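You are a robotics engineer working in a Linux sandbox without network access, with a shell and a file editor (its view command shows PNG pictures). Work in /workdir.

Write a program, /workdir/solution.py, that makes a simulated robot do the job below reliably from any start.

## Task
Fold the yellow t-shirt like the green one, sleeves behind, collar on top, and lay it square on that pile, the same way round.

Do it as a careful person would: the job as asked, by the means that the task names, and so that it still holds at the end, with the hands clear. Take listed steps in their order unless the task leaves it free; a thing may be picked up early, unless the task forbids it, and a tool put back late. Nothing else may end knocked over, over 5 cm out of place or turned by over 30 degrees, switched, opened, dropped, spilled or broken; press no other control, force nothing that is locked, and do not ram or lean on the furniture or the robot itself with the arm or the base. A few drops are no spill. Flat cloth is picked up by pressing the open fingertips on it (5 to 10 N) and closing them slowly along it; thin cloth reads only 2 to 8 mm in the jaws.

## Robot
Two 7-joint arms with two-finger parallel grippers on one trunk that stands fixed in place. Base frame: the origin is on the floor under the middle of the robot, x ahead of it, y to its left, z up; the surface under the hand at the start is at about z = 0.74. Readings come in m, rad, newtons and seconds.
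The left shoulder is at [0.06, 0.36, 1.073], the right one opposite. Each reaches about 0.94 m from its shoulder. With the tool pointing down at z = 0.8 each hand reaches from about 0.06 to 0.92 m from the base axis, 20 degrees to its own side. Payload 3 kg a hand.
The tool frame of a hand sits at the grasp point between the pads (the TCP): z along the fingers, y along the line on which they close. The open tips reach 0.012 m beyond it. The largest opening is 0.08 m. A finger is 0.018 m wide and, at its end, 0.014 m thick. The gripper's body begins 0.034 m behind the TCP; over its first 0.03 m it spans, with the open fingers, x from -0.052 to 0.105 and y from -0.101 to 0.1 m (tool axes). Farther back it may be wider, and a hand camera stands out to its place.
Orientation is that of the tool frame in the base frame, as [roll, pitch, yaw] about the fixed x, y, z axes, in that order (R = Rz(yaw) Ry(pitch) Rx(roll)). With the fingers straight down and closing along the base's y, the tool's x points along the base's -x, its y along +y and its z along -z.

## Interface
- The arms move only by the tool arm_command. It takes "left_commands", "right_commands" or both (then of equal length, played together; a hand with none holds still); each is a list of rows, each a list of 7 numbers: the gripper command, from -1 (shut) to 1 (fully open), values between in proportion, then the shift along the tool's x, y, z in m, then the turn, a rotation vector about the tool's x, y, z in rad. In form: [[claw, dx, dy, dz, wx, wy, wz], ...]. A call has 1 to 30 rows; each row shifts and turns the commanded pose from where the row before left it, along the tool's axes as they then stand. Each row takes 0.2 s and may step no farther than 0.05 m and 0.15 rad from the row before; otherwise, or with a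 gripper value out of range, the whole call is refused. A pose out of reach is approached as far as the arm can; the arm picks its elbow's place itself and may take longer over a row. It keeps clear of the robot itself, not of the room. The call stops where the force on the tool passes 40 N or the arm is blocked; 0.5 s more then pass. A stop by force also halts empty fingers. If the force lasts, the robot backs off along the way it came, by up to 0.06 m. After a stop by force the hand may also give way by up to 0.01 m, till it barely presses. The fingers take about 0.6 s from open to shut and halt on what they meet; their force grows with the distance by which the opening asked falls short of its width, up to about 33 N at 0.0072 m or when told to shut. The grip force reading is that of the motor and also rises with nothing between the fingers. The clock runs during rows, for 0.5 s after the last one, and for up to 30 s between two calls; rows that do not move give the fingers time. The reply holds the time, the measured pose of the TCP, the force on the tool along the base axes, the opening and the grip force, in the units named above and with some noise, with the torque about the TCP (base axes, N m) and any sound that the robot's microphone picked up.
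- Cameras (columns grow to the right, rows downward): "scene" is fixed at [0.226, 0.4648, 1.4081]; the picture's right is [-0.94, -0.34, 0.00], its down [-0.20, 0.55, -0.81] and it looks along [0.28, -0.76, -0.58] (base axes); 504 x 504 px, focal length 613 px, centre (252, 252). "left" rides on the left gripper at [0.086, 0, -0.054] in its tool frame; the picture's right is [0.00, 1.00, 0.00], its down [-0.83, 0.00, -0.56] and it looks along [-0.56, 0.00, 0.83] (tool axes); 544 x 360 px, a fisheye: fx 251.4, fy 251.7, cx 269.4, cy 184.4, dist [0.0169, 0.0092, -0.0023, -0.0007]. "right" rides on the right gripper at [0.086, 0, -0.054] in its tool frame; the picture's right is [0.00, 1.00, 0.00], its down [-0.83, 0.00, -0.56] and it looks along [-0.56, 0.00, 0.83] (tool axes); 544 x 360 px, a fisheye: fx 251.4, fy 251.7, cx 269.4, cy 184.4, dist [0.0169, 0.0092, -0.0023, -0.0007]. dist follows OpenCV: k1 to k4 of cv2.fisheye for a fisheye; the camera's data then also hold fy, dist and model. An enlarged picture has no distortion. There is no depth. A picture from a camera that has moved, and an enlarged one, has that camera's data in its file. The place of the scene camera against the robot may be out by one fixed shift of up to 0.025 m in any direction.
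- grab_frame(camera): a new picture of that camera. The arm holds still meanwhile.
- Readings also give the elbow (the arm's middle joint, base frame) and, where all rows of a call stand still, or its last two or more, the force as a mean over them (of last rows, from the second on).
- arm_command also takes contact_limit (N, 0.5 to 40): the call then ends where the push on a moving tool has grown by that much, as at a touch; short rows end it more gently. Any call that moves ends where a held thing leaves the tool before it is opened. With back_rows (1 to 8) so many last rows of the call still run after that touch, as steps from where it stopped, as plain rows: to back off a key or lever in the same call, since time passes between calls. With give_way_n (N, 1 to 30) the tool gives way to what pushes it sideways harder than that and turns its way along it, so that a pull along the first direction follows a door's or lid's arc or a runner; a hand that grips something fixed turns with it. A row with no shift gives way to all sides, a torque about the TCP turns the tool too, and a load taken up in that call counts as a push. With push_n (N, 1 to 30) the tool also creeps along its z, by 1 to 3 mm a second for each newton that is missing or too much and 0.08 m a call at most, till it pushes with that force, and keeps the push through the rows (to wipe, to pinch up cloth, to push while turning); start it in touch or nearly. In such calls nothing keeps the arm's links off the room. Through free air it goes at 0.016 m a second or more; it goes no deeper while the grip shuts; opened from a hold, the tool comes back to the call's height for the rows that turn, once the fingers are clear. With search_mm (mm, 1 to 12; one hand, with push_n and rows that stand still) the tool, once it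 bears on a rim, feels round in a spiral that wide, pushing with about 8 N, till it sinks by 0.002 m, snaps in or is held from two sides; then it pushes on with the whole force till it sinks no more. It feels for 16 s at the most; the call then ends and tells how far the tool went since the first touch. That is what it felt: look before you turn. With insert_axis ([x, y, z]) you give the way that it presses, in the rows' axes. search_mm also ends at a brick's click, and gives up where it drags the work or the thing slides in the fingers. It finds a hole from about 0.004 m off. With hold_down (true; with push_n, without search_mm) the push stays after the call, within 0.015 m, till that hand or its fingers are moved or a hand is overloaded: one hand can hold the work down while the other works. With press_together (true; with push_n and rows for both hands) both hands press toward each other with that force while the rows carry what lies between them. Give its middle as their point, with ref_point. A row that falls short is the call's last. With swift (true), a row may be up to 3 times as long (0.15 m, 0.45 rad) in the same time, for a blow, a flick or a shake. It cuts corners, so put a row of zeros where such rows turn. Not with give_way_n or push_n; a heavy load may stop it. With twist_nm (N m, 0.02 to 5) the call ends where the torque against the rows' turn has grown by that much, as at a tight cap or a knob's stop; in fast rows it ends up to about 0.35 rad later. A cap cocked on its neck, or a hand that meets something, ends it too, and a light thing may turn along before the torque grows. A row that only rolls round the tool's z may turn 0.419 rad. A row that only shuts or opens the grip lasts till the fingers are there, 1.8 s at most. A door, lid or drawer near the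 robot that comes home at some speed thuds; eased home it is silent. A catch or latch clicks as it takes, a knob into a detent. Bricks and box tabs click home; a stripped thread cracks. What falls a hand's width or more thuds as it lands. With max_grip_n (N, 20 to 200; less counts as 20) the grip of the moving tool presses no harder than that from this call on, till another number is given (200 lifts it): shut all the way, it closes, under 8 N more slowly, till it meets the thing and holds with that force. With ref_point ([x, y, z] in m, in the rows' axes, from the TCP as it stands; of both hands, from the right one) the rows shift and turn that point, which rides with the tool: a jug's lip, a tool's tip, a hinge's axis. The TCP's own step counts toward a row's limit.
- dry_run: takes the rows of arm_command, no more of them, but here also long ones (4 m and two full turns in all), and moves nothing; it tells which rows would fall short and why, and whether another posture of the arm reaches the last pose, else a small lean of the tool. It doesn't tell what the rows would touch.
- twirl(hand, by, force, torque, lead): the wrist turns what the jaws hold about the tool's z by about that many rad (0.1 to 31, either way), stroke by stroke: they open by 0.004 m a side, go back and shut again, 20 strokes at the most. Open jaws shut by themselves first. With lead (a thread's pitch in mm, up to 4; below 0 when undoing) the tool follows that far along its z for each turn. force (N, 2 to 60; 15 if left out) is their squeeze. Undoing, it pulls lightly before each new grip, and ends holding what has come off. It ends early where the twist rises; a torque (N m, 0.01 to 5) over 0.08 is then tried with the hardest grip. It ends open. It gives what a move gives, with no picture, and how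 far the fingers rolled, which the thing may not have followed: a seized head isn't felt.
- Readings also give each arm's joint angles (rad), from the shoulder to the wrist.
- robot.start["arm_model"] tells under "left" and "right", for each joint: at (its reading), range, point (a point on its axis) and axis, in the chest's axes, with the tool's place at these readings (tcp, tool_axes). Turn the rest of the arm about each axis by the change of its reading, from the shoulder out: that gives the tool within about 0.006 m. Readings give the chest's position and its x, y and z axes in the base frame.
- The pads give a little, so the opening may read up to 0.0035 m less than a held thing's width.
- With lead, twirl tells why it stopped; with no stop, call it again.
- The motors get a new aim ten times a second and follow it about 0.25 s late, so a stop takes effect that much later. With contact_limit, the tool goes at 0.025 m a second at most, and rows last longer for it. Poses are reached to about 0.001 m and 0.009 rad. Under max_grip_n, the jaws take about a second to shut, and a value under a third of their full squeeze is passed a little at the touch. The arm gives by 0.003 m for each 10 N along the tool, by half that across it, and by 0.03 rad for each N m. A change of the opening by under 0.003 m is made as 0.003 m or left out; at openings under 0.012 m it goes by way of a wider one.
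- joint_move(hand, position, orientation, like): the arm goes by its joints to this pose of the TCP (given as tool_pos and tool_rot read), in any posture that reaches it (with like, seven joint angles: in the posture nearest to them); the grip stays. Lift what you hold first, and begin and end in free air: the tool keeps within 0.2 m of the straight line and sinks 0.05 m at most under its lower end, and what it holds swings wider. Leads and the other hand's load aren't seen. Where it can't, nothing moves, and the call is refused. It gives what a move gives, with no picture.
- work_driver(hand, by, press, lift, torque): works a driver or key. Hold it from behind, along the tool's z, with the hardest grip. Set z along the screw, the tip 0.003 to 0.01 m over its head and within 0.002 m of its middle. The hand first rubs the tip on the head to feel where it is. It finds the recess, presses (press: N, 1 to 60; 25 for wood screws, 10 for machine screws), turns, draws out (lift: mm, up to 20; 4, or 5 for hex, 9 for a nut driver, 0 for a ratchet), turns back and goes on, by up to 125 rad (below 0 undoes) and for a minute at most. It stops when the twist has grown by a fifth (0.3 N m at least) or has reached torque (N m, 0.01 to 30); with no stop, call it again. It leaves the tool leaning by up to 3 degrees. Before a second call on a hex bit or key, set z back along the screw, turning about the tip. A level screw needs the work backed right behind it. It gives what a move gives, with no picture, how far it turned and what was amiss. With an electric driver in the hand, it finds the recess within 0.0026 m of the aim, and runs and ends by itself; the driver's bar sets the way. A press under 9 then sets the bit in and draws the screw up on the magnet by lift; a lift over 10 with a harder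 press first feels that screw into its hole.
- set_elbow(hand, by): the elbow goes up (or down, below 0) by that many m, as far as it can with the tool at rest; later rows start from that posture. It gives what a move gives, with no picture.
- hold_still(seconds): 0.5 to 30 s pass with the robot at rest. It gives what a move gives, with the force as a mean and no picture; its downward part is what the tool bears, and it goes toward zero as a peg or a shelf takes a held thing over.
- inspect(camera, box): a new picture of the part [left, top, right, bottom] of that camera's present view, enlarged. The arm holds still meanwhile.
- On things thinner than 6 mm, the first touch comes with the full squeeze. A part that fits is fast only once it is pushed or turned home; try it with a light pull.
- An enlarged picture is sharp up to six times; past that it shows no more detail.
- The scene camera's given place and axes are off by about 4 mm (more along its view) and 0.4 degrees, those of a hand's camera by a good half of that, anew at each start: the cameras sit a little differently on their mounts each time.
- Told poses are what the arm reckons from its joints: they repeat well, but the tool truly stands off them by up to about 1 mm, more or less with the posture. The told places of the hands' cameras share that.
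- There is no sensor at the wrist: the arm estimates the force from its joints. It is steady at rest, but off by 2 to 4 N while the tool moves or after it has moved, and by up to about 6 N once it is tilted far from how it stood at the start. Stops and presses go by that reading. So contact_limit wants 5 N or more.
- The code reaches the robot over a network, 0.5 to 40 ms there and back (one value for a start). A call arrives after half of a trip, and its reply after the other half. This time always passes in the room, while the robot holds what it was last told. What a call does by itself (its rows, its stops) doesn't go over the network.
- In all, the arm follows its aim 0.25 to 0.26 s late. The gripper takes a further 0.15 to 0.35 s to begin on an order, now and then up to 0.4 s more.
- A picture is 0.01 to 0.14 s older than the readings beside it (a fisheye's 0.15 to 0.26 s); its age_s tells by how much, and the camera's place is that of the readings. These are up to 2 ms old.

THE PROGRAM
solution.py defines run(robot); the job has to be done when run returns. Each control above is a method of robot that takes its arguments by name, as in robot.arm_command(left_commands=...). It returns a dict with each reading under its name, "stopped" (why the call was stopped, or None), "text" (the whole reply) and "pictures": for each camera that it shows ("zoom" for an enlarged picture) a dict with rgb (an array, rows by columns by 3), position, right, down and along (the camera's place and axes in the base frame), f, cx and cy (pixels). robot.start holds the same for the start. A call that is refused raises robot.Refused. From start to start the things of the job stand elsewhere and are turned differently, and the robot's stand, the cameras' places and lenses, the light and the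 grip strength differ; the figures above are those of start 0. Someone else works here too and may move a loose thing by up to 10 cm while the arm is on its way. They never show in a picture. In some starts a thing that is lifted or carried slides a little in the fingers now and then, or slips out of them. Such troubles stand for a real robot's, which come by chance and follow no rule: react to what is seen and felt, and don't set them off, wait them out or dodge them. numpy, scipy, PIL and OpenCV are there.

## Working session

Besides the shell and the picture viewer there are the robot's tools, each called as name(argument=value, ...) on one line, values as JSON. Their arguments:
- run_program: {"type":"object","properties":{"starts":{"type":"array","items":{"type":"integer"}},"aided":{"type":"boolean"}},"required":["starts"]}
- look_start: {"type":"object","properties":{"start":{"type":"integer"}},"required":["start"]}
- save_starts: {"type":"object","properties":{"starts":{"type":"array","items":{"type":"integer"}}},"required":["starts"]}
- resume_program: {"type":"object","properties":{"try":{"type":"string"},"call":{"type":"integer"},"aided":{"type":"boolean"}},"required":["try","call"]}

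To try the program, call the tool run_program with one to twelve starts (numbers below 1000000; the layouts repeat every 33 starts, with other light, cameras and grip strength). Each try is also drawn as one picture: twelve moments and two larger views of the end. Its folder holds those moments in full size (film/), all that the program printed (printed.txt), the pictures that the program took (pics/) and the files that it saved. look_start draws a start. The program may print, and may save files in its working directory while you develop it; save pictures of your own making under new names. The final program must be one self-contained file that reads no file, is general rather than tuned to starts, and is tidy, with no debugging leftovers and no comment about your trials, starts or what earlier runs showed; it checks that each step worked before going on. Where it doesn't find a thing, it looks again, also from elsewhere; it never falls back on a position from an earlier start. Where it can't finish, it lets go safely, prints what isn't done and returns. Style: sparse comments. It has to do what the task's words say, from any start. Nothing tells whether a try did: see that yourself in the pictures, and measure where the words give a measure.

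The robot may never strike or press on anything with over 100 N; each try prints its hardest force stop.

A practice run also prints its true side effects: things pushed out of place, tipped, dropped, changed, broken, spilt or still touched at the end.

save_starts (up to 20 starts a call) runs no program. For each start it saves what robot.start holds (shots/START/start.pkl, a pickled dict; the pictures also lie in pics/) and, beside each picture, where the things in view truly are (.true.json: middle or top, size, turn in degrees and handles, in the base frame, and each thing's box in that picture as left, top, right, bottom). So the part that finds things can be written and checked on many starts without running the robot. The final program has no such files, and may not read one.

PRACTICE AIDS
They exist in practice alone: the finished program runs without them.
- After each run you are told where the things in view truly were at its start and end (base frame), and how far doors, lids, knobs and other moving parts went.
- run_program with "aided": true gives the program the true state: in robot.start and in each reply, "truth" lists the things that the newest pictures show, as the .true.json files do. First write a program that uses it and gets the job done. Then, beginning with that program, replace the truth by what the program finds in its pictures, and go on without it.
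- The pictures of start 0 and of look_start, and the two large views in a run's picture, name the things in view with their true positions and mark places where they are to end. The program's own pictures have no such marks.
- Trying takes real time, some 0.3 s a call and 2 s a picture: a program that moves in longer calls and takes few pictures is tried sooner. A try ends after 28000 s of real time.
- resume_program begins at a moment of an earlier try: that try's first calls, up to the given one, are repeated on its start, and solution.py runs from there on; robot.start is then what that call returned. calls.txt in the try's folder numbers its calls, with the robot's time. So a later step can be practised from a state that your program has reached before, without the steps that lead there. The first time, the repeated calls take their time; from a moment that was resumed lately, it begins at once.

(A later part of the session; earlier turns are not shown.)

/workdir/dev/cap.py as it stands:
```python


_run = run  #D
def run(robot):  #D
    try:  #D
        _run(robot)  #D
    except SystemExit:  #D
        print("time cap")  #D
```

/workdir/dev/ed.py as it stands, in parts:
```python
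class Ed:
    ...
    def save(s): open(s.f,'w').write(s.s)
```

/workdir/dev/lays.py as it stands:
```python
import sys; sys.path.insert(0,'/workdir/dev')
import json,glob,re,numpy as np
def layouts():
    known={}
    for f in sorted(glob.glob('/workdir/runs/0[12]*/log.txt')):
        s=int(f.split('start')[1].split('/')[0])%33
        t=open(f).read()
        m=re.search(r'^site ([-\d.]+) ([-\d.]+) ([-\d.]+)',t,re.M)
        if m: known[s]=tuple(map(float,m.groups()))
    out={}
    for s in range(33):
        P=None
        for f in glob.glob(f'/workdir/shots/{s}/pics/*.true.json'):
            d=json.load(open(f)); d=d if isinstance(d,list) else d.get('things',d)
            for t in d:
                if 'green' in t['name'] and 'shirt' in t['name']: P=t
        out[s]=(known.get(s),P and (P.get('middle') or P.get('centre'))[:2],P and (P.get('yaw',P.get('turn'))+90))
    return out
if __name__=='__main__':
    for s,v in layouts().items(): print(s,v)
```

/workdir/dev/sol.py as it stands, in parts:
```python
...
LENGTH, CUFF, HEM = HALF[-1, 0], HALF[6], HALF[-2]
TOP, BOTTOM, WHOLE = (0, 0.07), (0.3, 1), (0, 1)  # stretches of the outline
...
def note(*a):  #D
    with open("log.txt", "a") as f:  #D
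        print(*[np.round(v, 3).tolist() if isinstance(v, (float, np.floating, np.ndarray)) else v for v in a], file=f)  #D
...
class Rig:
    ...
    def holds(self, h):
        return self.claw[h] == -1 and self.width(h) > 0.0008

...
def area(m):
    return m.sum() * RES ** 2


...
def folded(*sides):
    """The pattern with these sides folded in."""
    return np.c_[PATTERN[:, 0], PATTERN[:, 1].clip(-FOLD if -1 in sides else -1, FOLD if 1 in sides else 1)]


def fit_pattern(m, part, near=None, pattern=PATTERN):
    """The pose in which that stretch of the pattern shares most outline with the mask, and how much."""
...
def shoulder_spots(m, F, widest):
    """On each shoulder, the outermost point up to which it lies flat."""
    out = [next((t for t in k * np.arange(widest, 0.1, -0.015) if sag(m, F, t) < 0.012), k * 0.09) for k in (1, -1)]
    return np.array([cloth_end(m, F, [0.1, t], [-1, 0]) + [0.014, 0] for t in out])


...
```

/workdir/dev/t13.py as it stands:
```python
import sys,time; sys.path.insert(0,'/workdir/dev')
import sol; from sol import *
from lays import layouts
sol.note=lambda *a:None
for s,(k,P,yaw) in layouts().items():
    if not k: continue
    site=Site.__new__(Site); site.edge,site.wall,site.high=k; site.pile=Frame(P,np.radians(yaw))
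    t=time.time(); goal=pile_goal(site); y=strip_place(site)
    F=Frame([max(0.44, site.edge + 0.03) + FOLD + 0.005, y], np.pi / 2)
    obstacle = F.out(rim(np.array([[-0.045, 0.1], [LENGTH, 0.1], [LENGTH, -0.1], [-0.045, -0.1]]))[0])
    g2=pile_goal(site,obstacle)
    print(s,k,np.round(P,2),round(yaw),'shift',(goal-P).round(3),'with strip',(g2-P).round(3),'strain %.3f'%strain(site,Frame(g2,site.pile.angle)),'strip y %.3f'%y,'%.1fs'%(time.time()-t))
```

View /workdir/dev/m1.png

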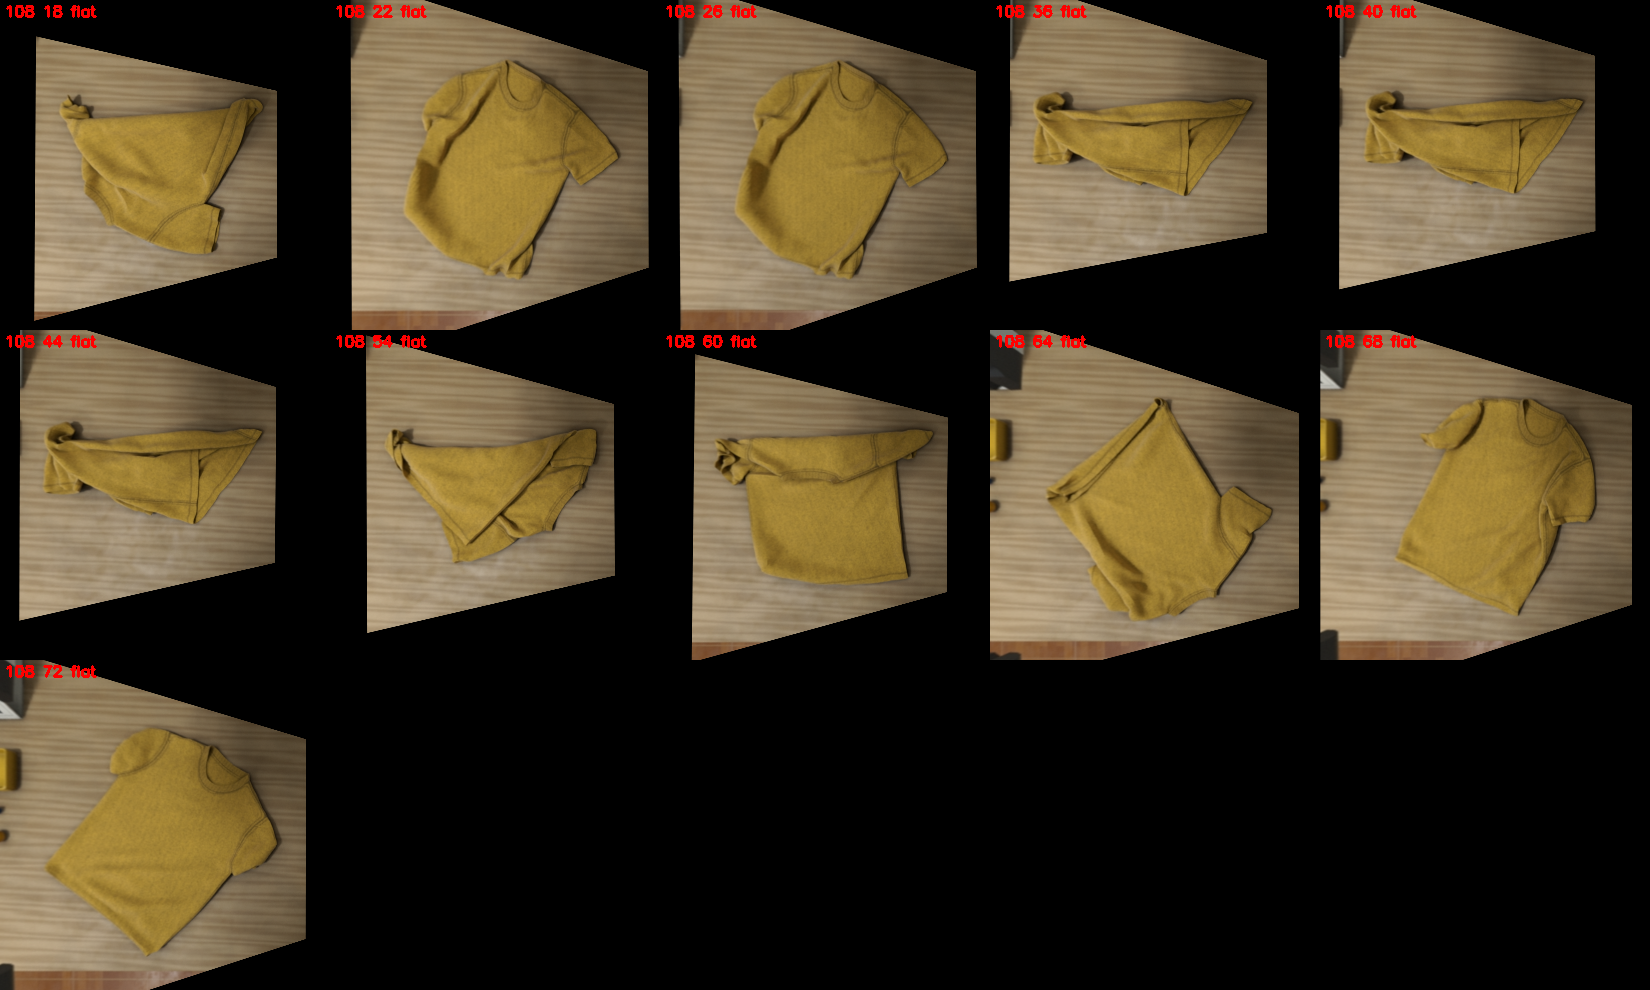

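```bash
cd /workdir && cat > dev/p19.py <<'E'
from dev.ed import Ed
e=Ed()
e.rep('''        top_open = top_fit > (0.4 if aligned and holds[-1:] == [BOTTOM] else 0.53)
''','''        top_open = top_fit > (0.4 if aligned and holds[-1:] == [BOTTOM] else 0.53)
''')
e.rep('''        grips = [(TOP, top, shoulder_spots(m, top, 0.135 if front else 0.12))] * int(top_open)
''','''        grips = []
        if top_open or top_fit > 0.42 and neck is not None and area(m) > 0.11:
            grips.append((TOP, top, shoulder_spots(m, top, 0.135 if front else 0.12)))
''')
e.rep('lambda C: C @ way, 0.018, 0.013)','lambda C: C @ way, 0.018, 0.013 if area(m) < 0.05 else 0.003)')
e.rep('[[-0.045, 0.1], [LENGTH, 0.1], [LENGTH, -0.1], [-0.045, -0.1]]','[[-0.02, 0.1], [LENGTH, 0.1], [LENGTH, -0.1], [-0.02, -0.1]]')
e.rep('CAP = 4500','CAP = 5400')
e.rep('''    F, score = fit_pattern(m, WHOLE, np.pi / 2, folded(1))''','''    F, _ = fit_pattern(m, WHOLE, np.pi / 2, folded(1))''')
e.rep('''    F, score = fit_pattern(m, WHOLE, np.pi / 2, folded(1, -1))''','''    F, _ = fit_pattern(m, WHOLE, np.pi / 2, folded(1, -1))''')
e.rep('note("one", score,','note("one", _,'); e.rep('note("strip", score,','note("strip", _,')
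e.save()
E
python3 -m dev.p19 && cp dev/sol.py dev/sol_v7.py && cat dev/sol.py dev/cap.py > solution.py && python3 dev/t13.py | grep -e '^9 ' -e '^14 ' -e '^18 '; head -c 1500 dev/fake.py | tail -c 300; python3 dev/fake.py 99 033 2>&1 | tail -5
```

```text
9 (0.288, -0.58, 0.41) [ 0.54 -0.36] -27 shift [0.03  0.135] with strip [-0.075  0.12 ] strain 0.015 strip y -0.041 0.5s
14 (0.428, -0.532, 0.46) [ 0.71 -0.36] -22 shift [-0.09  0.18] with strip [-0.105  0.165] strain 0.013 strip y 0.009 0.5s
18 (0.522, -0.612, 0.394) [ 0.75 -0.38] -10 shift [-0.09   0.225] with strip [-0.09   0.135] strain 0.050 strip y -0.057 0.5s
[4:]).as_matrix()
                if h=='right': q=s.arm.step(q,p,R)
            if h=='right': s._set(st,q)
            st[h+'_tool_pos']=p.tolist();st[h+'_tool_rot']=Rot.from_matrix(R).as_euler('xyz').tolist();st[h+'_width']=max(0.004,(r[0]+1)*0.04)
        st['clock']+=0.5+0.2*max(len(kw.get(h+'_ track 0.816 0.428 -0.334 -0.715 was [0.422, -0.331] -0.715
back [0.428, -0.334] home [0.422, -0.331] []
 swing [-0.0, -0.94, 0.157, 2.635, 0.128, 1.442, -0.423]
end t=696.3/18 | l [0.4 0.3 1.2] w0.08 | r [ 0.33 -0.3 1.15] w0.08 el -0.35 arm -0.466
Not done: the shirt is not folded on the pile: the right arm would meet the wall.
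```

```bash
cd /workdir && python3 dev/fake.py 99 033 2>&1 | grep -e TROUBLE -e '^goal' -e '^stroke' -e swivel -e turned -e '^pile' -e upper -e track | cut -c1-150 | head -30; ls log.txt v0*.pkl 2>/dev/null | head -3
```

```text
pile [0.422, -0.331] -5.023 wall -0.536 0.10899999737739563 []
 swivel 0.027 1 0.054 [-0.285, -0.547, 0.421, 2.433, 0.228, 1.224, 1.502]
pile [0.422, -0.331] -4.969 wall -0.536 0.1080000028014183 []
goal [0.452, -0.226] strain 0.129
stroke [0.389, -0.44] [0.283, 0.959] 0.109 -94.969
pile [0.439, -0.256] -0.715 wall -0.536 0.08799999952316284 []
goal [0.439, -0.226] strain 0.032
stroke [0.438, -0.368] [0.012, 1.0] 0.03 -90.715
TROUBLE the pile is not in view
TROUBLE the pile is not in view
TROUBLE the pile is not in view
 swivel 0.019 3 0.04 [-1.011, -0.342, 1.057, 2.926, -0.106, 0.761, -0.909]
TROUBLE the right arm would meet the wall
 swivel 0.019 3 0.04 [-1.011, -0.342, 1.057, 2.926, -0.106, 0.761, -0.909]
TROUBLE the right arm would meet the wall
 swivel 0.019 3 0.04 [-1.011, -0.342, 1.057, 2.926, -0.106, 0.761, -0.909]
TROUBLE the right arm would meet the wall
 swivel 0.019 3 0.04 [-1.011, -0.342, 1.057, 2.926, -0.106, 0.761, -0.909]
TROUBLE the right arm would meet the wall
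 swivel 0.019 3 0.04 [-1.011, -0.342, 1.057, 2.926, -0.106, 0.761, -0.909]
TROUBLE the right arm would meet the wall
 swivel 0.019 3 0.04 [-1.011, -0.342, 1.057, 2.926, -0.106, 0.761, -0.909]
TROUBLE the right arm would meet the wall
 swivel 0.019 3 0.04 [-1.011, -0.342, 1.057, 2.926, -0.106, 0.761, -0.909]
TROUBLE the right arm would meet the wall
 swivel 0.019 3 0.04 [-1.011, -0.342, 1.057, 2.926, -0.106, 0.761, -0.909]
TROUBLE the right arm would meet the wall
 swivel 0.019 3 0.04 [-1.011, -0.342, 1.057, 2.926, -0.106, 0.761, -0.909]
TROUBLE the right arm would meet the wall
 swivel 0.019 3 0.04 [-1.011, -0.342, 1.057, 2.926, -0.106, 0.761, -0.909]
```

```bash
cd /workdir && cat dev/fake.py | tail -32; python3 dev/fake.py 99 033 2>&1 | grep -A14 -m1 'swivel 0.019 3' | cut -c1-200
```

```text
        st=dict(s.st,stopped=None)
        for h in ('left','right'):
            rows=kw.get(h+'_commands')
            if not rows: continue
            assert 1<=len(rows)<=30
            p=np.array(st[h+'_tool_pos']);R=Rot.from_euler('xyz',st[h+'_tool_rot']).as_matrix(); q=np.array(st['right_joint angles'])
            for r in rows:
                k=3 if swift else 1
                assert abs(r[0])<=1 and np.linalg.norm(r[1:4])<=0.05*k and np.linalg.norm(r[4:])<=0.15*k,r
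                p=p+R@r[1:4];R=R@Rot.from_rotvec(r[4:]).as_matrix()
                if h=='right': q=s.arm.step(q,p,R)
            if h=='right': s._set(st,q)
            st[h+'_tool_pos']=p.tolist();st[h+'_tool_rot']=Rot.from_matrix(R).as_euler('xyz').tolist();st[h+'_width']=max(0.004,(r[0]+1)*0.04)
        st['clock']+=0.5+0.2*max(len(kw.get(h+'_commands',[])) for h in ('left','right'))
        s.st=st; return st
    def joint_move(s,hand,position,orientation,like):
        st=dict(s.st,stopped=None); st[hand+'_tool_pos']=position; st[hand+'_tool_rot']=orientation; hand=='right' and s._set(st,np.array(like)); st['clock']+=2; s.st=st; return st
    def dry_run(s,**kw): return {'text':'ok'}
    def _pic(s,name,suffix):
        c=[f for f in s.pics[s.k:] if f.endswith(suffix+'.pkl')]
        if not c: c=[f for f in s.pics if f.endswith(suffix+'.pkl')][-1:]
        else: s.k=s.pics.index(c[0])+1
        return dict(s.st,pictures={name:pickle.load(open(c[0],'rb'))})
    def grab_frame(s,camera):
        if sys._getframe(1).f_code.co_name!='ask': return {}
        return s._pic(camera,'_'+camera[0])
    def inspect(s,camera,box): return s._pic('zoom','_'+camera[0]+'z')
    def hold_still(s,seconds): return s.st
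if __name__=='__main__':
    os.makedirs('/tmp/f',exist_ok=True); os.chdir('/tmp/f'); os.system('rm -f /tmp/f/*')
    M['run'](Fake(int(sys.argv[1]),sorted(glob.glob(f'/workdir/runs/{sys.argv[2]}_start{sys.argv[1]}/v*.pkl'))))
    os.system(r"sed -e 's/ F\[[^]]*\]//g' -e 's/  */ /g' log.txt | grep -v -e '^ pile' -e possible | cut -c1-150")
 swivel 0.019 3 0.04 [-1.011, -0.342, 1.057, 2.926, -0.106, 0.761, -0.909]
 near t=219.4/8 | l [0.48 0.402 0.775] w0.004 | r [ 0.318 -0.429 0.758] w0.042 el -0.25 arm -0.501
 shut* t=220.9/8 | l [0.48 0.402 0.775] w0.004 | r [ 0.318 -0.429 0.758] w0.004 el -0.25 arm -0.489
TROUBLE the right arm would meet the wall
 swing [-0.0, -0.94, 0.157, 2.635, 0.128, 1.442, -0.423]
 swing [-0.0, -0.94, 0.157, 2.635, 0.128, 1.442, -0.423]
 untwist right [0.751, 0.039, 0.0, 1.772, 0.0, 1.334, -0.805]
flat t=241.7/8 | l [0.48 0.372 1.17 ] w0.08 | r [0.48 0.032 1.17 ] w0.08 el -0.3 arm -0.499
 neck 0.007 -0.0
fit top 0.207 [0.464, 0.056] 23.279 hem 0.264 -1.782 off [-0.239, 0.062] area 0.07 bare/stray [816.0, 100.0] front False smooth False
 swing [-0.0, -0.94, 0.157, 2.635, 0.128, 1.442, -0.423]
 near t=246.9/8 | l [0.471 0.341 0.755] w0.042 | r [ 0.33 -0.3 1.15] w0.08 el -0.35 arm -0.466
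 shut* t=248.4/8 | l [0.471 0.341 0.755] w0.004 | r [ 0.33 -0.3 1.15] w0.08 el -0.35 arm -0.466
length 0.859
 swivel 0.019 3 0.04 [-1.011, -0.342, 1.057, 2.926, -0.106, 0.761, -0.909]
```

```bash
cd /workdir; ls dev; wc -l dev/sol.py solution.py; cat dev/cap.py; diff <(cat dev/sol.py dev/cap.py) solution.py && echo same
```

```text
am.py
base.py
cap.py
data.py
e1.py
e10.py
e11.py
e12.py
e2.py
e3.py
e4.py
e5.py
e6.py
e7.py
e8.py
e9.py
ed.py
fake.py
flat023.pkl
ikt.py
kin.py
lay.py
lays.py
lg.sh
ls.sh
m1.png
m2.png
mont.py
one.sh
ov.py
p1.py
p10.py
p11.py
p12.py
p13.py
p14.py
p15.py
p16.py
p17.py
p18.py
p19.py
p2.py
p3.py
p4.py
p5.py
p6.py
p7.py
p8.py
p9.py
pk.py
pkv.py
prof.py
pv.py
rigid.py
rigid2.py
rigid3.py
rigid4.py
sol.py
sol_v1.py
sol_v2.py
sol_v3.py
sol_v4.py
sol_v5.py
sol_v6.py
sol_v7.py
sv.py
t1.py
t10.py
t11.py
t12.py
t13.py
t2.py
t3.py
t4.py
t5.py
t6.py
t7.py
t8.py
t9.py
tools.py
tv.py
vis.py
x1.py
x2.py
xv.py
zv.py
  1352 dev/sol.py
  1360 solution.py
  2712 total


_run = run  #D
def run(robot):  #D
    try:  #D
        _run(robot)  #D
    except SystemExit:  #D
        print("time cap")  #D
same
```

```bash
cd /workdir; sed -n 1,520p dev/sol.py
```

```text
"""Folds the yellow t-shirt and lays it on the pile of folded ones.

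The heap is strung out and spread, then shaken out by the shoulders and by the hem and laid face up.
Both sides are tucked under. The pile is slid to where both hands reach it. The strip is lifted by its
middle, so that it hangs doubled, and drawn onto the pile, which is then slid back.
"""
import pickle, time  #D
import cv2
import numpy as np
from scipy import ndimage
from scipy.optimize import least_squares, minimize
from scipy.spatial.transform import Rotation as Rot

HANDS = ("left", "right")
SIDE = {"left": 1, "right": -1}
UP = np.array([0.0, 0.0, 1.0])
TABLE, PILE_TOP, CHEST = 0.74, 0.782, 1.073
PILE = np.array([0.1145, 0.0945])  # half length and half width
TIP = 0.012  # the fingertips beyond the TCP
CRAMP, STRETCH = 0.25, 0.70  # least and greatest distance of the wrist from the shoulder
BITE = 0.036  # opening of the fingers for a pinch
FOLD = 0.084  # the side folds from the shirt's middle line
MIDDLE = 0.238  # the cross fold from the neck
GAP = 0.114  # between the hands that carry the strip
TILTS = (-0.42, -0.2)  # they lean apart to make room for each other
SPLAY = 0.25  # leaning farther keeps the side folds of the hanging strip shut
LAYERS = 0.0028  # least reading of the jaws on two layers of cloth
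PATIENCE = 1500  # seconds, after which nothing is begun anew
# Corners of the gripper's body in the tool frame.
BODY = np.array([[0.1, 0, -0.045], [-0.052, 0, -0.055], *[[a, b, -0.034] for a in (-0.025, 0.025) for b in (-0.1, 0.1)]])

# Half outline of the open shirt: distance from the neck toward the hem, and from the middle line.
HALF = np.array([[0.014, 0], [0.011, 0.03], [0, 0.053], [0.012, 0.065], [0.044, 0.137], [0.085, 0.2], [0.138, 0.243],
                 [0.2, 0.2], [0.183, 0.163], [0.436, 0.159], [0.436, 0]])
PATTERN = np.vstack([HALF, HALF[-2:0:-1] * [1, -1]])
LENGTH, CUFF, HEM = HALF[-1, 0], HALF[6], HALF[-2]
TOP, BOTTOM, WHOLE = (0, 0.07), (0.3, 1), (0, 1)  # stretches of the outline

# Pairs of points that the hands take.
SHOULDERS = np.array([[0.06, 0.135], [0.06, -0.135]])
HEM_CORNERS = np.array([[0.423, 0.14], [0.423, -0.14]])
CREASE = np.array([[0.398, 0.081], [0.042, 0.086]])

# Grid of the top views.
RES, X0, X1, Y0, Y1 = 0.002, 0.1, 1.2, -0.7, 0.8
GRID = np.stack(np.meshgrid(np.arange(X1, X0, -RES), np.arange(Y1, Y0, -RES), indexing="ij"), -1)


CAP = 5400  #D
class Trouble(Exception):
    """A move or a grip went wrong."""


class Untidy(Trouble):
    """The shirt does not lie as it should and has to be spread again."""


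def note(*a):  #D
    with open("log.txt", "a") as f:  #D
        print(*[np.round(v, 3).tolist() if isinstance(v, (float, np.floating, np.ndarray)) else v for v in a], file=f)  #D
#D
#D
# ---------------------------------------------------------------- geometry

def norm(v):
    return np.linalg.norm(v, axis=-1)


def unit(v):
    return np.asarray(v, float) / (norm(v) + 1e-12)


def perp(v):
    return np.array([-v[1], v[0]])


def heading(v):
    return np.arctan2(v[1], v[0])


def toward(angle):
    return np.array([np.cos(angle), np.sin(angle)])


def wrap(angle):
    return (angle + np.pi) % (2 * np.pi) - np.pi


def turn(axis, angle):
    return cv2.Rodrigues(unit(axis) * angle)[0]


def rotvec(R, S):
    return Rot.from_matrix(R.T @ S).as_rotvec()


class Frame:
    def __init__(self, origin, angle):
        self.origin, self.angle, self.axis = np.asarray(origin, float), wrap(angle), toward(angle)
        self.axes = np.array([self.axis, perp(self.axis)])

    def out(self, q):
        return self.origin + np.asarray(q, float) @ self.axes

    def into(self, p):
        return (np.asarray(p, float) - self.origin) @ self.axes.T


def corners(pile):
    return pile.out(PILE * [[1, 1], [1, -1], [-1, -1], [-1, 1]])


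def off_pile(pile, p):
    return norm(np.maximum(np.abs(pile.into(p)) - PILE, 0))


# ---------------------------------------------------------------- the arms

def down(yaw=0.0, tilt=0.0):
    """Fingers down; yaw 0 has the camera on the robot's side; a tilt above 0 raises the camera."""
    return turn(UP, yaw) @ np.diag([-1.0, 1.0, -1.0]) @ turn([0, 1, 0], tilt)


def outward(h):
    return down(-SIDE[h] * np.pi / 2)


def claw_of(width):
    return width / 0.04 - 1


def shoulder(h):
    return np.array([0.06, 0.36 * SIDE[h], CHEST])


def span(h, p, R):
    """Distance from the shoulder to the wrist."""
    z = R[:, 2]
    arm = np.asarray(p, float) - 0.207 * z - shoulder(h)
    fore = unit(arm) - 0.35 * UP
    return norm(arm - 0.088 * unit(fore - z * (fore @ z)))


def lean(h, p, R):
    """R, with the fingers leant away from the shoulder or toward it as far as the reach requires."""
    reach = span(h, p, R)
    if CRAMP < reach < STRETCH:
        return R
    axis = np.cross(p - shoulder(h), UP)
    lo, hi = 0.0, 0.9 + np.clip(1.3 * (p[2] - 0.85), 0, 0.6) if reach > CRAMP else -0.8
    for _ in range(8):
        mid = (lo + hi) / 2
        lo, hi = (lo, mid) if CRAMP < span(h, p, turn(axis, mid) @ R) < STRETCH else (mid, hi)
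    return turn(axis, hi) @ R


def pair(centre, z, facing, gap, roll=0.0, tilts=(0, 0), claw=None):
    """Both hands side by side; a roll above 0 points the fingertips back."""
    across = perp(toward(facing))
    return {h: ([*(centre + SIDE[h] * gap / 2 * across), z], turn([*across, 0], roll) @ down(facing - SIDE[h] * np.pi / 2, tilt), claw)
            for h, tilt in zip(HANDS, tilts)}


def stance(P):
    """Middle, facing and gap of the hands at P[0] (left) and P[1] (right)."""
    return P.mean(0), heading(perp(P[1] - P[0])), norm(P[0] - P[1])


def burden(P, reach):
    """How hard it is for the hands to stand at P[..., 0, :] (left) and P[..., 1, :] (right)."""
    across = P[..., 0, :] - P[..., 1, :]
    cost = 2 * (0.15 - across[..., 1] / norm(across)).clip(0) + (0.36 - P[..., 0].min(-1)).clip(0)
    for k, h in enumerate(HANDS):
        arm, other = P[..., k, :] - shoulder(h)[:2], P[..., 1 - k, :] - shoulder(h)[:2]
        d = norm(arm)
        room = norm(other - arm * ((other * arm).sum(-1) / d ** 2).clip(0, 1)[..., None])
        cost = cost + 0.5 * (d - reach + 0.12).clip(0) + 10 * (d - reach).clip(0) + 3 * (0.38 - d).clip(0) + (0.18 - room).clip(0)
    return cost


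class Arm:
    """The kinematics of the right arm, which works beside the wall."""

    def __init__(self, model):
        self.model = model
        self.lo, self.hi = np.transpose(model["range"])

    def chain(self, q):
        """The points and axes of the joints, and the tool's position and rotation."""
        R, t, points, axes = np.eye(3), CHEST * UP, [], []
        for axis, p, angle in zip(self.model["axis"], np.array(self.model["point"]), q - np.array(self.model["at"])):
            points.append(R @ p + t)
            axes.append(R @ axis)
            S = turn(axis, angle)
            R, t = R @ S, t + R @ (p - S @ p)
        return np.array(points), np.array(axes), R @ self.model["tcp"] + t, R @ np.transpose(self.model["tool_axes"])

    def jacobian(self, q):
        points, axes, t, T = self.chain(q)
        return np.c_[np.cross(axes, t - points), axes].T, t, T

    def step(self, q, p, R):
        """The posture at this pose that the least motion of the joints leads to."""
        for share in (1 / 3, 1 / 2, 1):
            J, t, T = self.jacobian(q)
            q = q + share * J.T @ np.linalg.solve(J @ J.T + 1e-4 * np.eye(6), np.r_[p - t, T @ rotvec(T, R)])
        return q

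    def sweep(self, q, poses):
        """The least y of elbow and wrist at each of these poses in turn."""
        least = []
        for p, R, *_ in poses:
            q = self.step(q, p, R)
            points, axes, _, _ = self.chain(q)
            least.append(min(points[3, 1] - 0.06 * abs(axes[3, 1]) - 0.06, points[5, 1] - 0.085 * axes[5, 1] - 0.047))
        return np.array(least)

    def swivels(self, q, way):
        """Postures that keep the tool's pose, with the elbow farther and farther round."""
        pose, last = self.chain(q)[2:], way * np.eye(7)[0]
        for k in range(1, 25):
            free = np.linalg.svd(self.jacobian(q)[0])[2][-1]
            last = free * np.sign(free @ last)
            q = self.step(q + 0.14 * last, *pose)
            if (q < self.lo + 0.1).any() or (q > self.hi - 0.1).any():
                return
            if k % 3 == 0:
                yield q

    def solve(self, p, R, near, elbow=None):
        """The posture near `near` with the elbow at that y, or else with the first joint straight."""
        def error(q):
            points, _, t, T = self.chain(q)
            return np.r_[10 * (t - p), 2 * rotvec(T, R), q[0] if elbow is None else points[3, 1] - elbow, 0.02 * (q - near)]
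        return least_squares(error, near, bounds=(self.lo + 0.1, self.hi - 0.1)).x


class Rig:
    def __init__(self, robot):
        self.robot, self.now = robot, robot.start
        self.arm, self.wall = Arm(robot.start["arm_model"]["right"]), -1.0
        self.claw = {h: min(claw_of(self.width(h)), 1.0) for h in HANDS}
        self.claw = {h: c if c > -0.6 else -1.0 for h, c in self.claw.items()}  #D
        self.aim = {h: self.rot(h) for h in HANDS}
        self.n, self.t0 = 0, time.time()  #D

    def pos(self, h):
        return np.array(self.now[h + "_tool_pos"], float)

    def rot(self, h):
        return Rot.from_euler("xyz", self.now[h + "_tool_rot"]).as_matrix()

    def width(self, h):
        return self.now[h + "_width"]

    def holds(self, h):
        return self.claw[h] == -1 and self.width(h) > 0.0008

    def ask(self, name, **kw):
        try:
            return getattr(self.robot, name)(**kw)
        except self.robot.Refused as why:
            raise Trouble(f"{name} was refused: {why}")

    def call(self, name, **kw):
        if time.time() - self.t0 > CAP:  #D
            raise SystemExit("time cap")  #D
        self.now = self.ask(name, **kw)
        self.worst = min(getattr(self, "worst", 0), self.clearance())  #D
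        return self.now["stopped"]

    def clearance(self):  #D
        model, q = self.robot.start["arm_model"]["right"], np.array(self.now["right_joint angles"])  #D
        R, t, P, A = np.eye(3), CHEST * UP, [], []  #D
        for axis, p, angle in zip(model["axis"], np.array(model["point"]), q - np.array(model["at"])):  #D
            P.append(R @ p + t); A.append(R @ axis); S = turn(axis, angle); R, t = R @ S, t + R @ (p - S @ p)  #D
        return min(P[3][1] - 0.06 * abs(A[3][1]) - 0.06, (P[5] - 0.085 * A[5])[1] - 0.047)  #D
#D
    def log(self, tag=""):  #D
        r = self.now  #D
        s = f"{tag} t={r['clock']:.1f}/{time.time()-self.t0:.0f}"  #D
        for h in HANDS:  #D
            s += f" | {h[0]} {np.round(self.pos(h),3)} F{r[h+'_force']} w{r[h+'_width']}"  #D
        note(s, "el", round(r["right_elbow"][1], 2), "arm", round(getattr(self, "worst", 0), 3))  #D
        self.worst = 0  #D
#D
    def keep(self, pic, tag, r):  #D
        self.n += 1  #D
        state = {k: v for k, v in self.now.items() if k not in ("pictures", "text", "truth", "arm_model")}  #D
        pickle.dump(dict(pic, truth=r.get("truth"), state=state), open(f"v{self.n:03d}_{tag}.pkl", "wb"))  #D
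#D
    def plan(self, legs, speed, spin):
        """A leg is {hand: (position, rotation, claw)}, where None keeps a value, with its own "speed" or "rows"."""
        hands = [h for h in HANDS if any(h in leg for leg in legs)]
        at = {h: (self.pos(h), self.aim[h], self.claw[h]) for h in hands}
        path = [{h: (self.pos(h), self.rot(h), self.claw[h]) for h in hands}]
        for leg in legs:
            goal, n = {}, leg.get("rows", 1)
            for h in hands:
                p, R, c = (a if b is None else b for a, b in zip(at[h], (*leg.get(h, ()), None, None, None)))
                goal[h] = np.asarray(p, float), R, c
                n = max(n, norm(p - at[h][0]) / (0.2 * leg.get("speed", speed)), norm(rotvec(at[h][1], R)) / (0.2 * spin))
            for s in np.linspace(0, 1, int(np.ceil(n)) + 1)[1:]:
                row, last = {}, path[-1]
                for h in hands:
                    (p, R, _), (q, S, c) = at[h], goal[h]
                    p = p + s * (q - p)
                    R = lean(h, p, R @ Rot.from_rotvec(s * rotvec(R, S)).as_matrix())
                    row[h] = p + UP * max(TABLE + 0.003 - (p + BODY @ R.T)[:, 2].min(), 0), R, c
                w = {h: rotvec(last[h][1], row[h][1]) for h in hands}
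                for k in np.linspace(0, 1, int(max(map(norm, w.values())) / (0.22 * spin)) + 2)[1:]:
                    path.append({h: (last[h][0] + k * (row[h][0] - last[h][0]),
                                     last[h][1] @ Rot.from_rotvec(k * w[h]).as_matrix(), row[h][2]) for h in hands})
            at = goal
        return path[1:], at

    def rows(self, path):
        path = [{h: (self.pos(h), self.rot(h)) for h in path[0]}] + path
        return {h + "_commands": [[float(v) for v in (b[h][2], *a[h][1].T @ (b[h][0] - a[h][0]), *rotvec(a[h][1], b[h][1]))]
                                  for a, b in zip(path, path[1:])] for h in path[0]}

    def possible(self, *legs):
        path = [{h: (np.array(leg[h][0]), lean(h, np.array(leg[h][0]), leg[h][1]), 0) for h in HANDS} for leg in legs]
        text = self.ask("dry_run", **self.rows(path))["text"]
        if "short" in text: note("   impossible", text[:200].replace("\n", " / "))  #D
        return "short" not in text

    def room(self, path, q=None):
        """The right arm's distance from the wall, where it stands and along the path."""
        q = np.array(self.now["right_joint angles"]) if q is None else q
        return self.arm.sweep(q, [(self.pos("right"), self.rot("right"))] + [row["right"] for row in path]) - self.wall

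    def swivel(self, path):
        """Turns the right elbow round its resting hand, as little as keeps it off the wall on this path."""
        room = self.room(path)
        best, steps = min(room.min(), 0.04), []
        for way in (1, -1):
            postures = list(self.arm.swivels(np.array(self.now["right_joint angles"]), way))
            for k, posture in enumerate(postures, 1):
                then = self.room(path, posture)
                if then[0] < min(room[0], 0.03) - 0.01:
                    break
                if min(then.min(), 0.04) - 0.005 * k > best:
                    best, steps = min(then.min(), 0.04) - 0.005 * k, postures[:k]
        p, R = self.pos("right"), self.rot("right")
        for posture in steps[::-2][::-1]:
            self.by_joints(p, R, posture)
        note("   swivel", room.min(), len(steps), self.room(path).min(), self.now["right_joint angles"])  #D

    def spare_wall(self, path):
        """Readies the right arm for this path; returns how many of its rows may follow."""
        n = len(path)
        if self.pos("right")[2] > 0.85:
            for limit in (0.03, 0.02, 0.01):
                if self.room(path).min() < limit:
                    self.swivel(path)
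        elif self.room(path).min() < 0.03:
            n = next((i for i, row in enumerate(path, 1) if row["right"][0][2] > 0.86), n)
        room = self.room(path[:n])
        if room.min() < min(0.005, room[0] - 0.005):
            raise Trouble("the right arm would meet the wall")
        return n

    def route(self, *legs, speed=0.24, spin=1.3, slack=0.015, **options):
        path, end = self.plan(legs, speed, spin)
        while path:
            n = self.spare_wall(path[:30]) if "right" in end else 30
            rows, goal, path = self.rows(path[:n]), path[:n][-1], path[n:]
            text = self.ask("dry_run", **rows)["text"]
            if "short" in text: note("   dry", text[:200].replace("\n", " / "))  #D
            if "other arm" in text:
                raise Trouble("the arms would meet")
            swift = any(norm(r[1:4]) > 0.0495 or norm(r[4:]) > 0.149 for v in rows.values() for r in v)
            stopped = self.call("arm_command", **rows, swift=swift, **options)
            self.claw.update({h: goal[h][2] for h in end})
            if stopped or max(norm(self.pos(h) - goal[h][0]) for h in end) > slack:
                note("   !!", [np.round(goal[h][0], 3) for h in end], [l[:200] for l in self.now["text"].split("\n") if not l.startswith(("left_", "right_", "chest", "clock", "left joints", "right joints"))])  #D
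                self.log("trouble")  #D
                self.aim.update({h: self.rot(h) for h in end})
                raise Trouble(stopped or "a pose was out of reach")
        self.aim.update({h: end[h][1] for h in end})

    def hurry(self, *legs):
        self.route(*legs, speed=0.45, spin=2.0, slack=0.03)

    def by_joints(self, p, R, posture, h="right"):
        stopped = self.call("joint_move", hand=h, position=p.tolist(),
                            orientation=Rot.from_matrix(R).as_euler("xyz").tolist(), like=posture.tolist())
        if stopped:
            self.aim[h] = self.rot(h)
            raise Trouble(stopped)

    def untwist(self):
        """The upper arms creep round with repeated moves; this turns them back."""
        for h in HANDS:
            q, p = np.array(self.now[h + "_joint angles"]), self.pos(h)
            if abs(q[2]) > 0.45:
                q[[0, 2, 4]] = -SIDE[h] * heading(p - shoulder(h)), 0, 0
                self.by_joints(p, self.rot(h), q, h)
                note("   untwist", h, self.now[h + "_joint angles"])  #D

    def swing(self, p, R, near, elbow=None):
        """Takes the right arm there by its joints, to a posture that keeps off the wall."""
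        p = np.asarray(p, float)
        S = lean("right", p, R)
        self.by_joints(p, S, self.arm.solve(p, S, near, elbow))
        self.aim["right"] = R
        note("   swing", self.now["right_joint angles"])  #D

    def tuck_right(self):
        self.swing([0.33, -0.30, 1.15], down(0.5), [0, -0.9, 0.2, 2.6, 0.2, 1.4, -0.5])

    def tuck_left(self):
        self.by_joints(np.array([0.45, 0.25, 1.2]), down(), np.array([0.3, -0.3, 0, 2.1, 0, 1.3, 0.3]), "left")
        self.aim["left"] = down()

    def picture(self, h, box=None, tag=""):
        if box is None:
            r = self.ask("grab_frame", camera=h)  #D
            self.keep(r["pictures"][h], f"{tag}_{h[0]}", r)  #D
            return r["pictures"][h]  #D
            return self.ask("grab_frame", camera=h)["pictures"][h]
        r = self.ask("inspect", camera=h, box=[int(b) for b in box])  #D
        self.keep(r["pictures"]["zoom"], f"{tag}_{h[0]}z", r)  #D
        return r["pictures"]["zoom"]  #D
        return self.ask("inspect", camera=h, box=[int(b) for b in box])["pictures"]["zoom"]

    def close_up(self, h, pic, points, tag=""):
        """An enlarged picture that takes in these points."""
        size = pic["rgb"].shape[1::-1]
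        uv = project(pic, points).clip(0, size)
        lo, hi = np.maximum(uv.min(0) - 14, 0), np.minimum(uv.max(0) + 14, size)
        return self.picture(h, [*lo, *hi], tag) if (hi - lo).min() > 40 else pic


# ---------------------------------------------------------------- pictures

def project(pic, points):
    d = np.asarray(points, float) - pic["position"]
    x, y, z = d @ pic["right"], d @ pic["down"], d @ pic["along"]
    if pic.get("model") == "fisheye":
        r = np.hypot(x, y) + 1e-12
        t = np.arctan2(r, z)
        s = np.where(t < 1.05, t * np.polyval([*pic["dist"][::-1], 1], t * t) / r, 1e6)
    else:
        s = np.where(z > 1e-3, 1 / np.maximum(z, 1e-3), 1e6)
    return np.stack([pic["cx"] + pic["f"] * x * s, pic["cy"] + pic.get("fy", pic["f"]) * y * s], -1)


def at_height(xy, z):
    return np.concatenate([xy, np.full(np.shape(xy)[:-1] + (1,), z)], -1)


def resample(pic, xy, z):
    uv = project(pic, at_height(xy, z)).clip(-9, 9999).astype(np.float32)
    return cv2.remap(pic["rgb"], uv[..., 0], uv[..., 1], cv2.INTER_LINEAR)


def to_px(p):
    return (np.array([X1, Y1]) - p)[..., ::-1] / RES


def biggest(m):
    n, labels, stats, _ = cv2.connectedComponentsWithStats(m.astype(np.uint8))
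    return labels == 1 + np.argmax(stats[1:, 4]) if n > 1 else labels > 0


def opened(m, k):
    return cv2.morphologyEx(m.astype(np.uint8), cv2.MORPH_OPEN, np.ones((k, k), np.uint8)) > 0


def area(m):
    return m.sum() * RES ** 2


def outline(m):
    c = max(cv2.findContours(m.astype(np.uint8), cv2.RETR_EXTERNAL, cv2.CHAIN_APPROX_NONE)[0], key=len)[:, 0]
    return GRID[c[:, 1], c[:, 0]]


def colours(pic, z):
    """Masks on the top view at that height; the table's wood is the reference for the colour cast."""
    f = np.log(cv2.GaussianBlur(resample(pic, GRID, z).astype(np.float32), (0, 0), 0.8) + 2)
    gr, bl, lum = f[..., 1] - f[..., 0], f[..., 2] - f[..., :2].mean(-1), f[..., 1]
    woody = (gr > -0.4) & (gr < 0) & (bl > -0.62) & (bl < -0.15) & (lum > 3.5)
    if woody.sum() < 100:
        raise Trouble("the table is not in view")
    gr, bl = gr - np.median(gr[woody]), bl - np.median(bl[woody])
    return dict(yellow=(bl < -0.36) & (gr > -0.27) & (gr < 0.1), green=(gr > 0.4) & (bl < 0.68), blueness=bl,
                wood=(np.abs(bl) < 0.25) & (np.abs(gr) < 0.12) & (lum > 2.5))


def cloth_mask(pics, z=TABLE + 0.006):
    seen = [colours(p, z) for p in pics]
    m = np.any([s["yellow"] for s in seen], 0) & ~np.any([opened(s["wood"], 2) for s in seen], 0)
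    return ndimage.binary_fill_holes(biggest(opened(m, 3)))


def depth_map(m):
    """Distance from the outline, positive inside."""
    inside, outside = (cv2.distanceTransform(k.astype(np.uint8), cv2.DIST_L2, 5) for k in (m, ~m))
    return RES * np.where(m, inside - 0.5, 0.5 - outside)


def sample(image, p):
    uv = to_px(p)
    return ndimage.map_coordinates(image, [uv[..., 1], uv[..., 0]], order=1, mode="nearest")


def filled(polygon):
    return cv2.fillPoly(np.zeros(GRID.shape[:2], np.uint8), [np.round(16 * to_px(polygon)).astype(np.int32)], 1, shift=4) > 0


def rim(polygon, step=0.005):
    """Points along a polygon and their outward normals."""
    points, normals = [], []
    sign = -np.sign(cv2.contourArea(polygon.astype(np.float32), True))
    for a, b in zip(polygon, np.roll(polygon, -1, 0)):
        n = int(round(norm(b - a) / step))
        points += [a + (b - a) * (k + 0.5) / n for k in range(n)]
```

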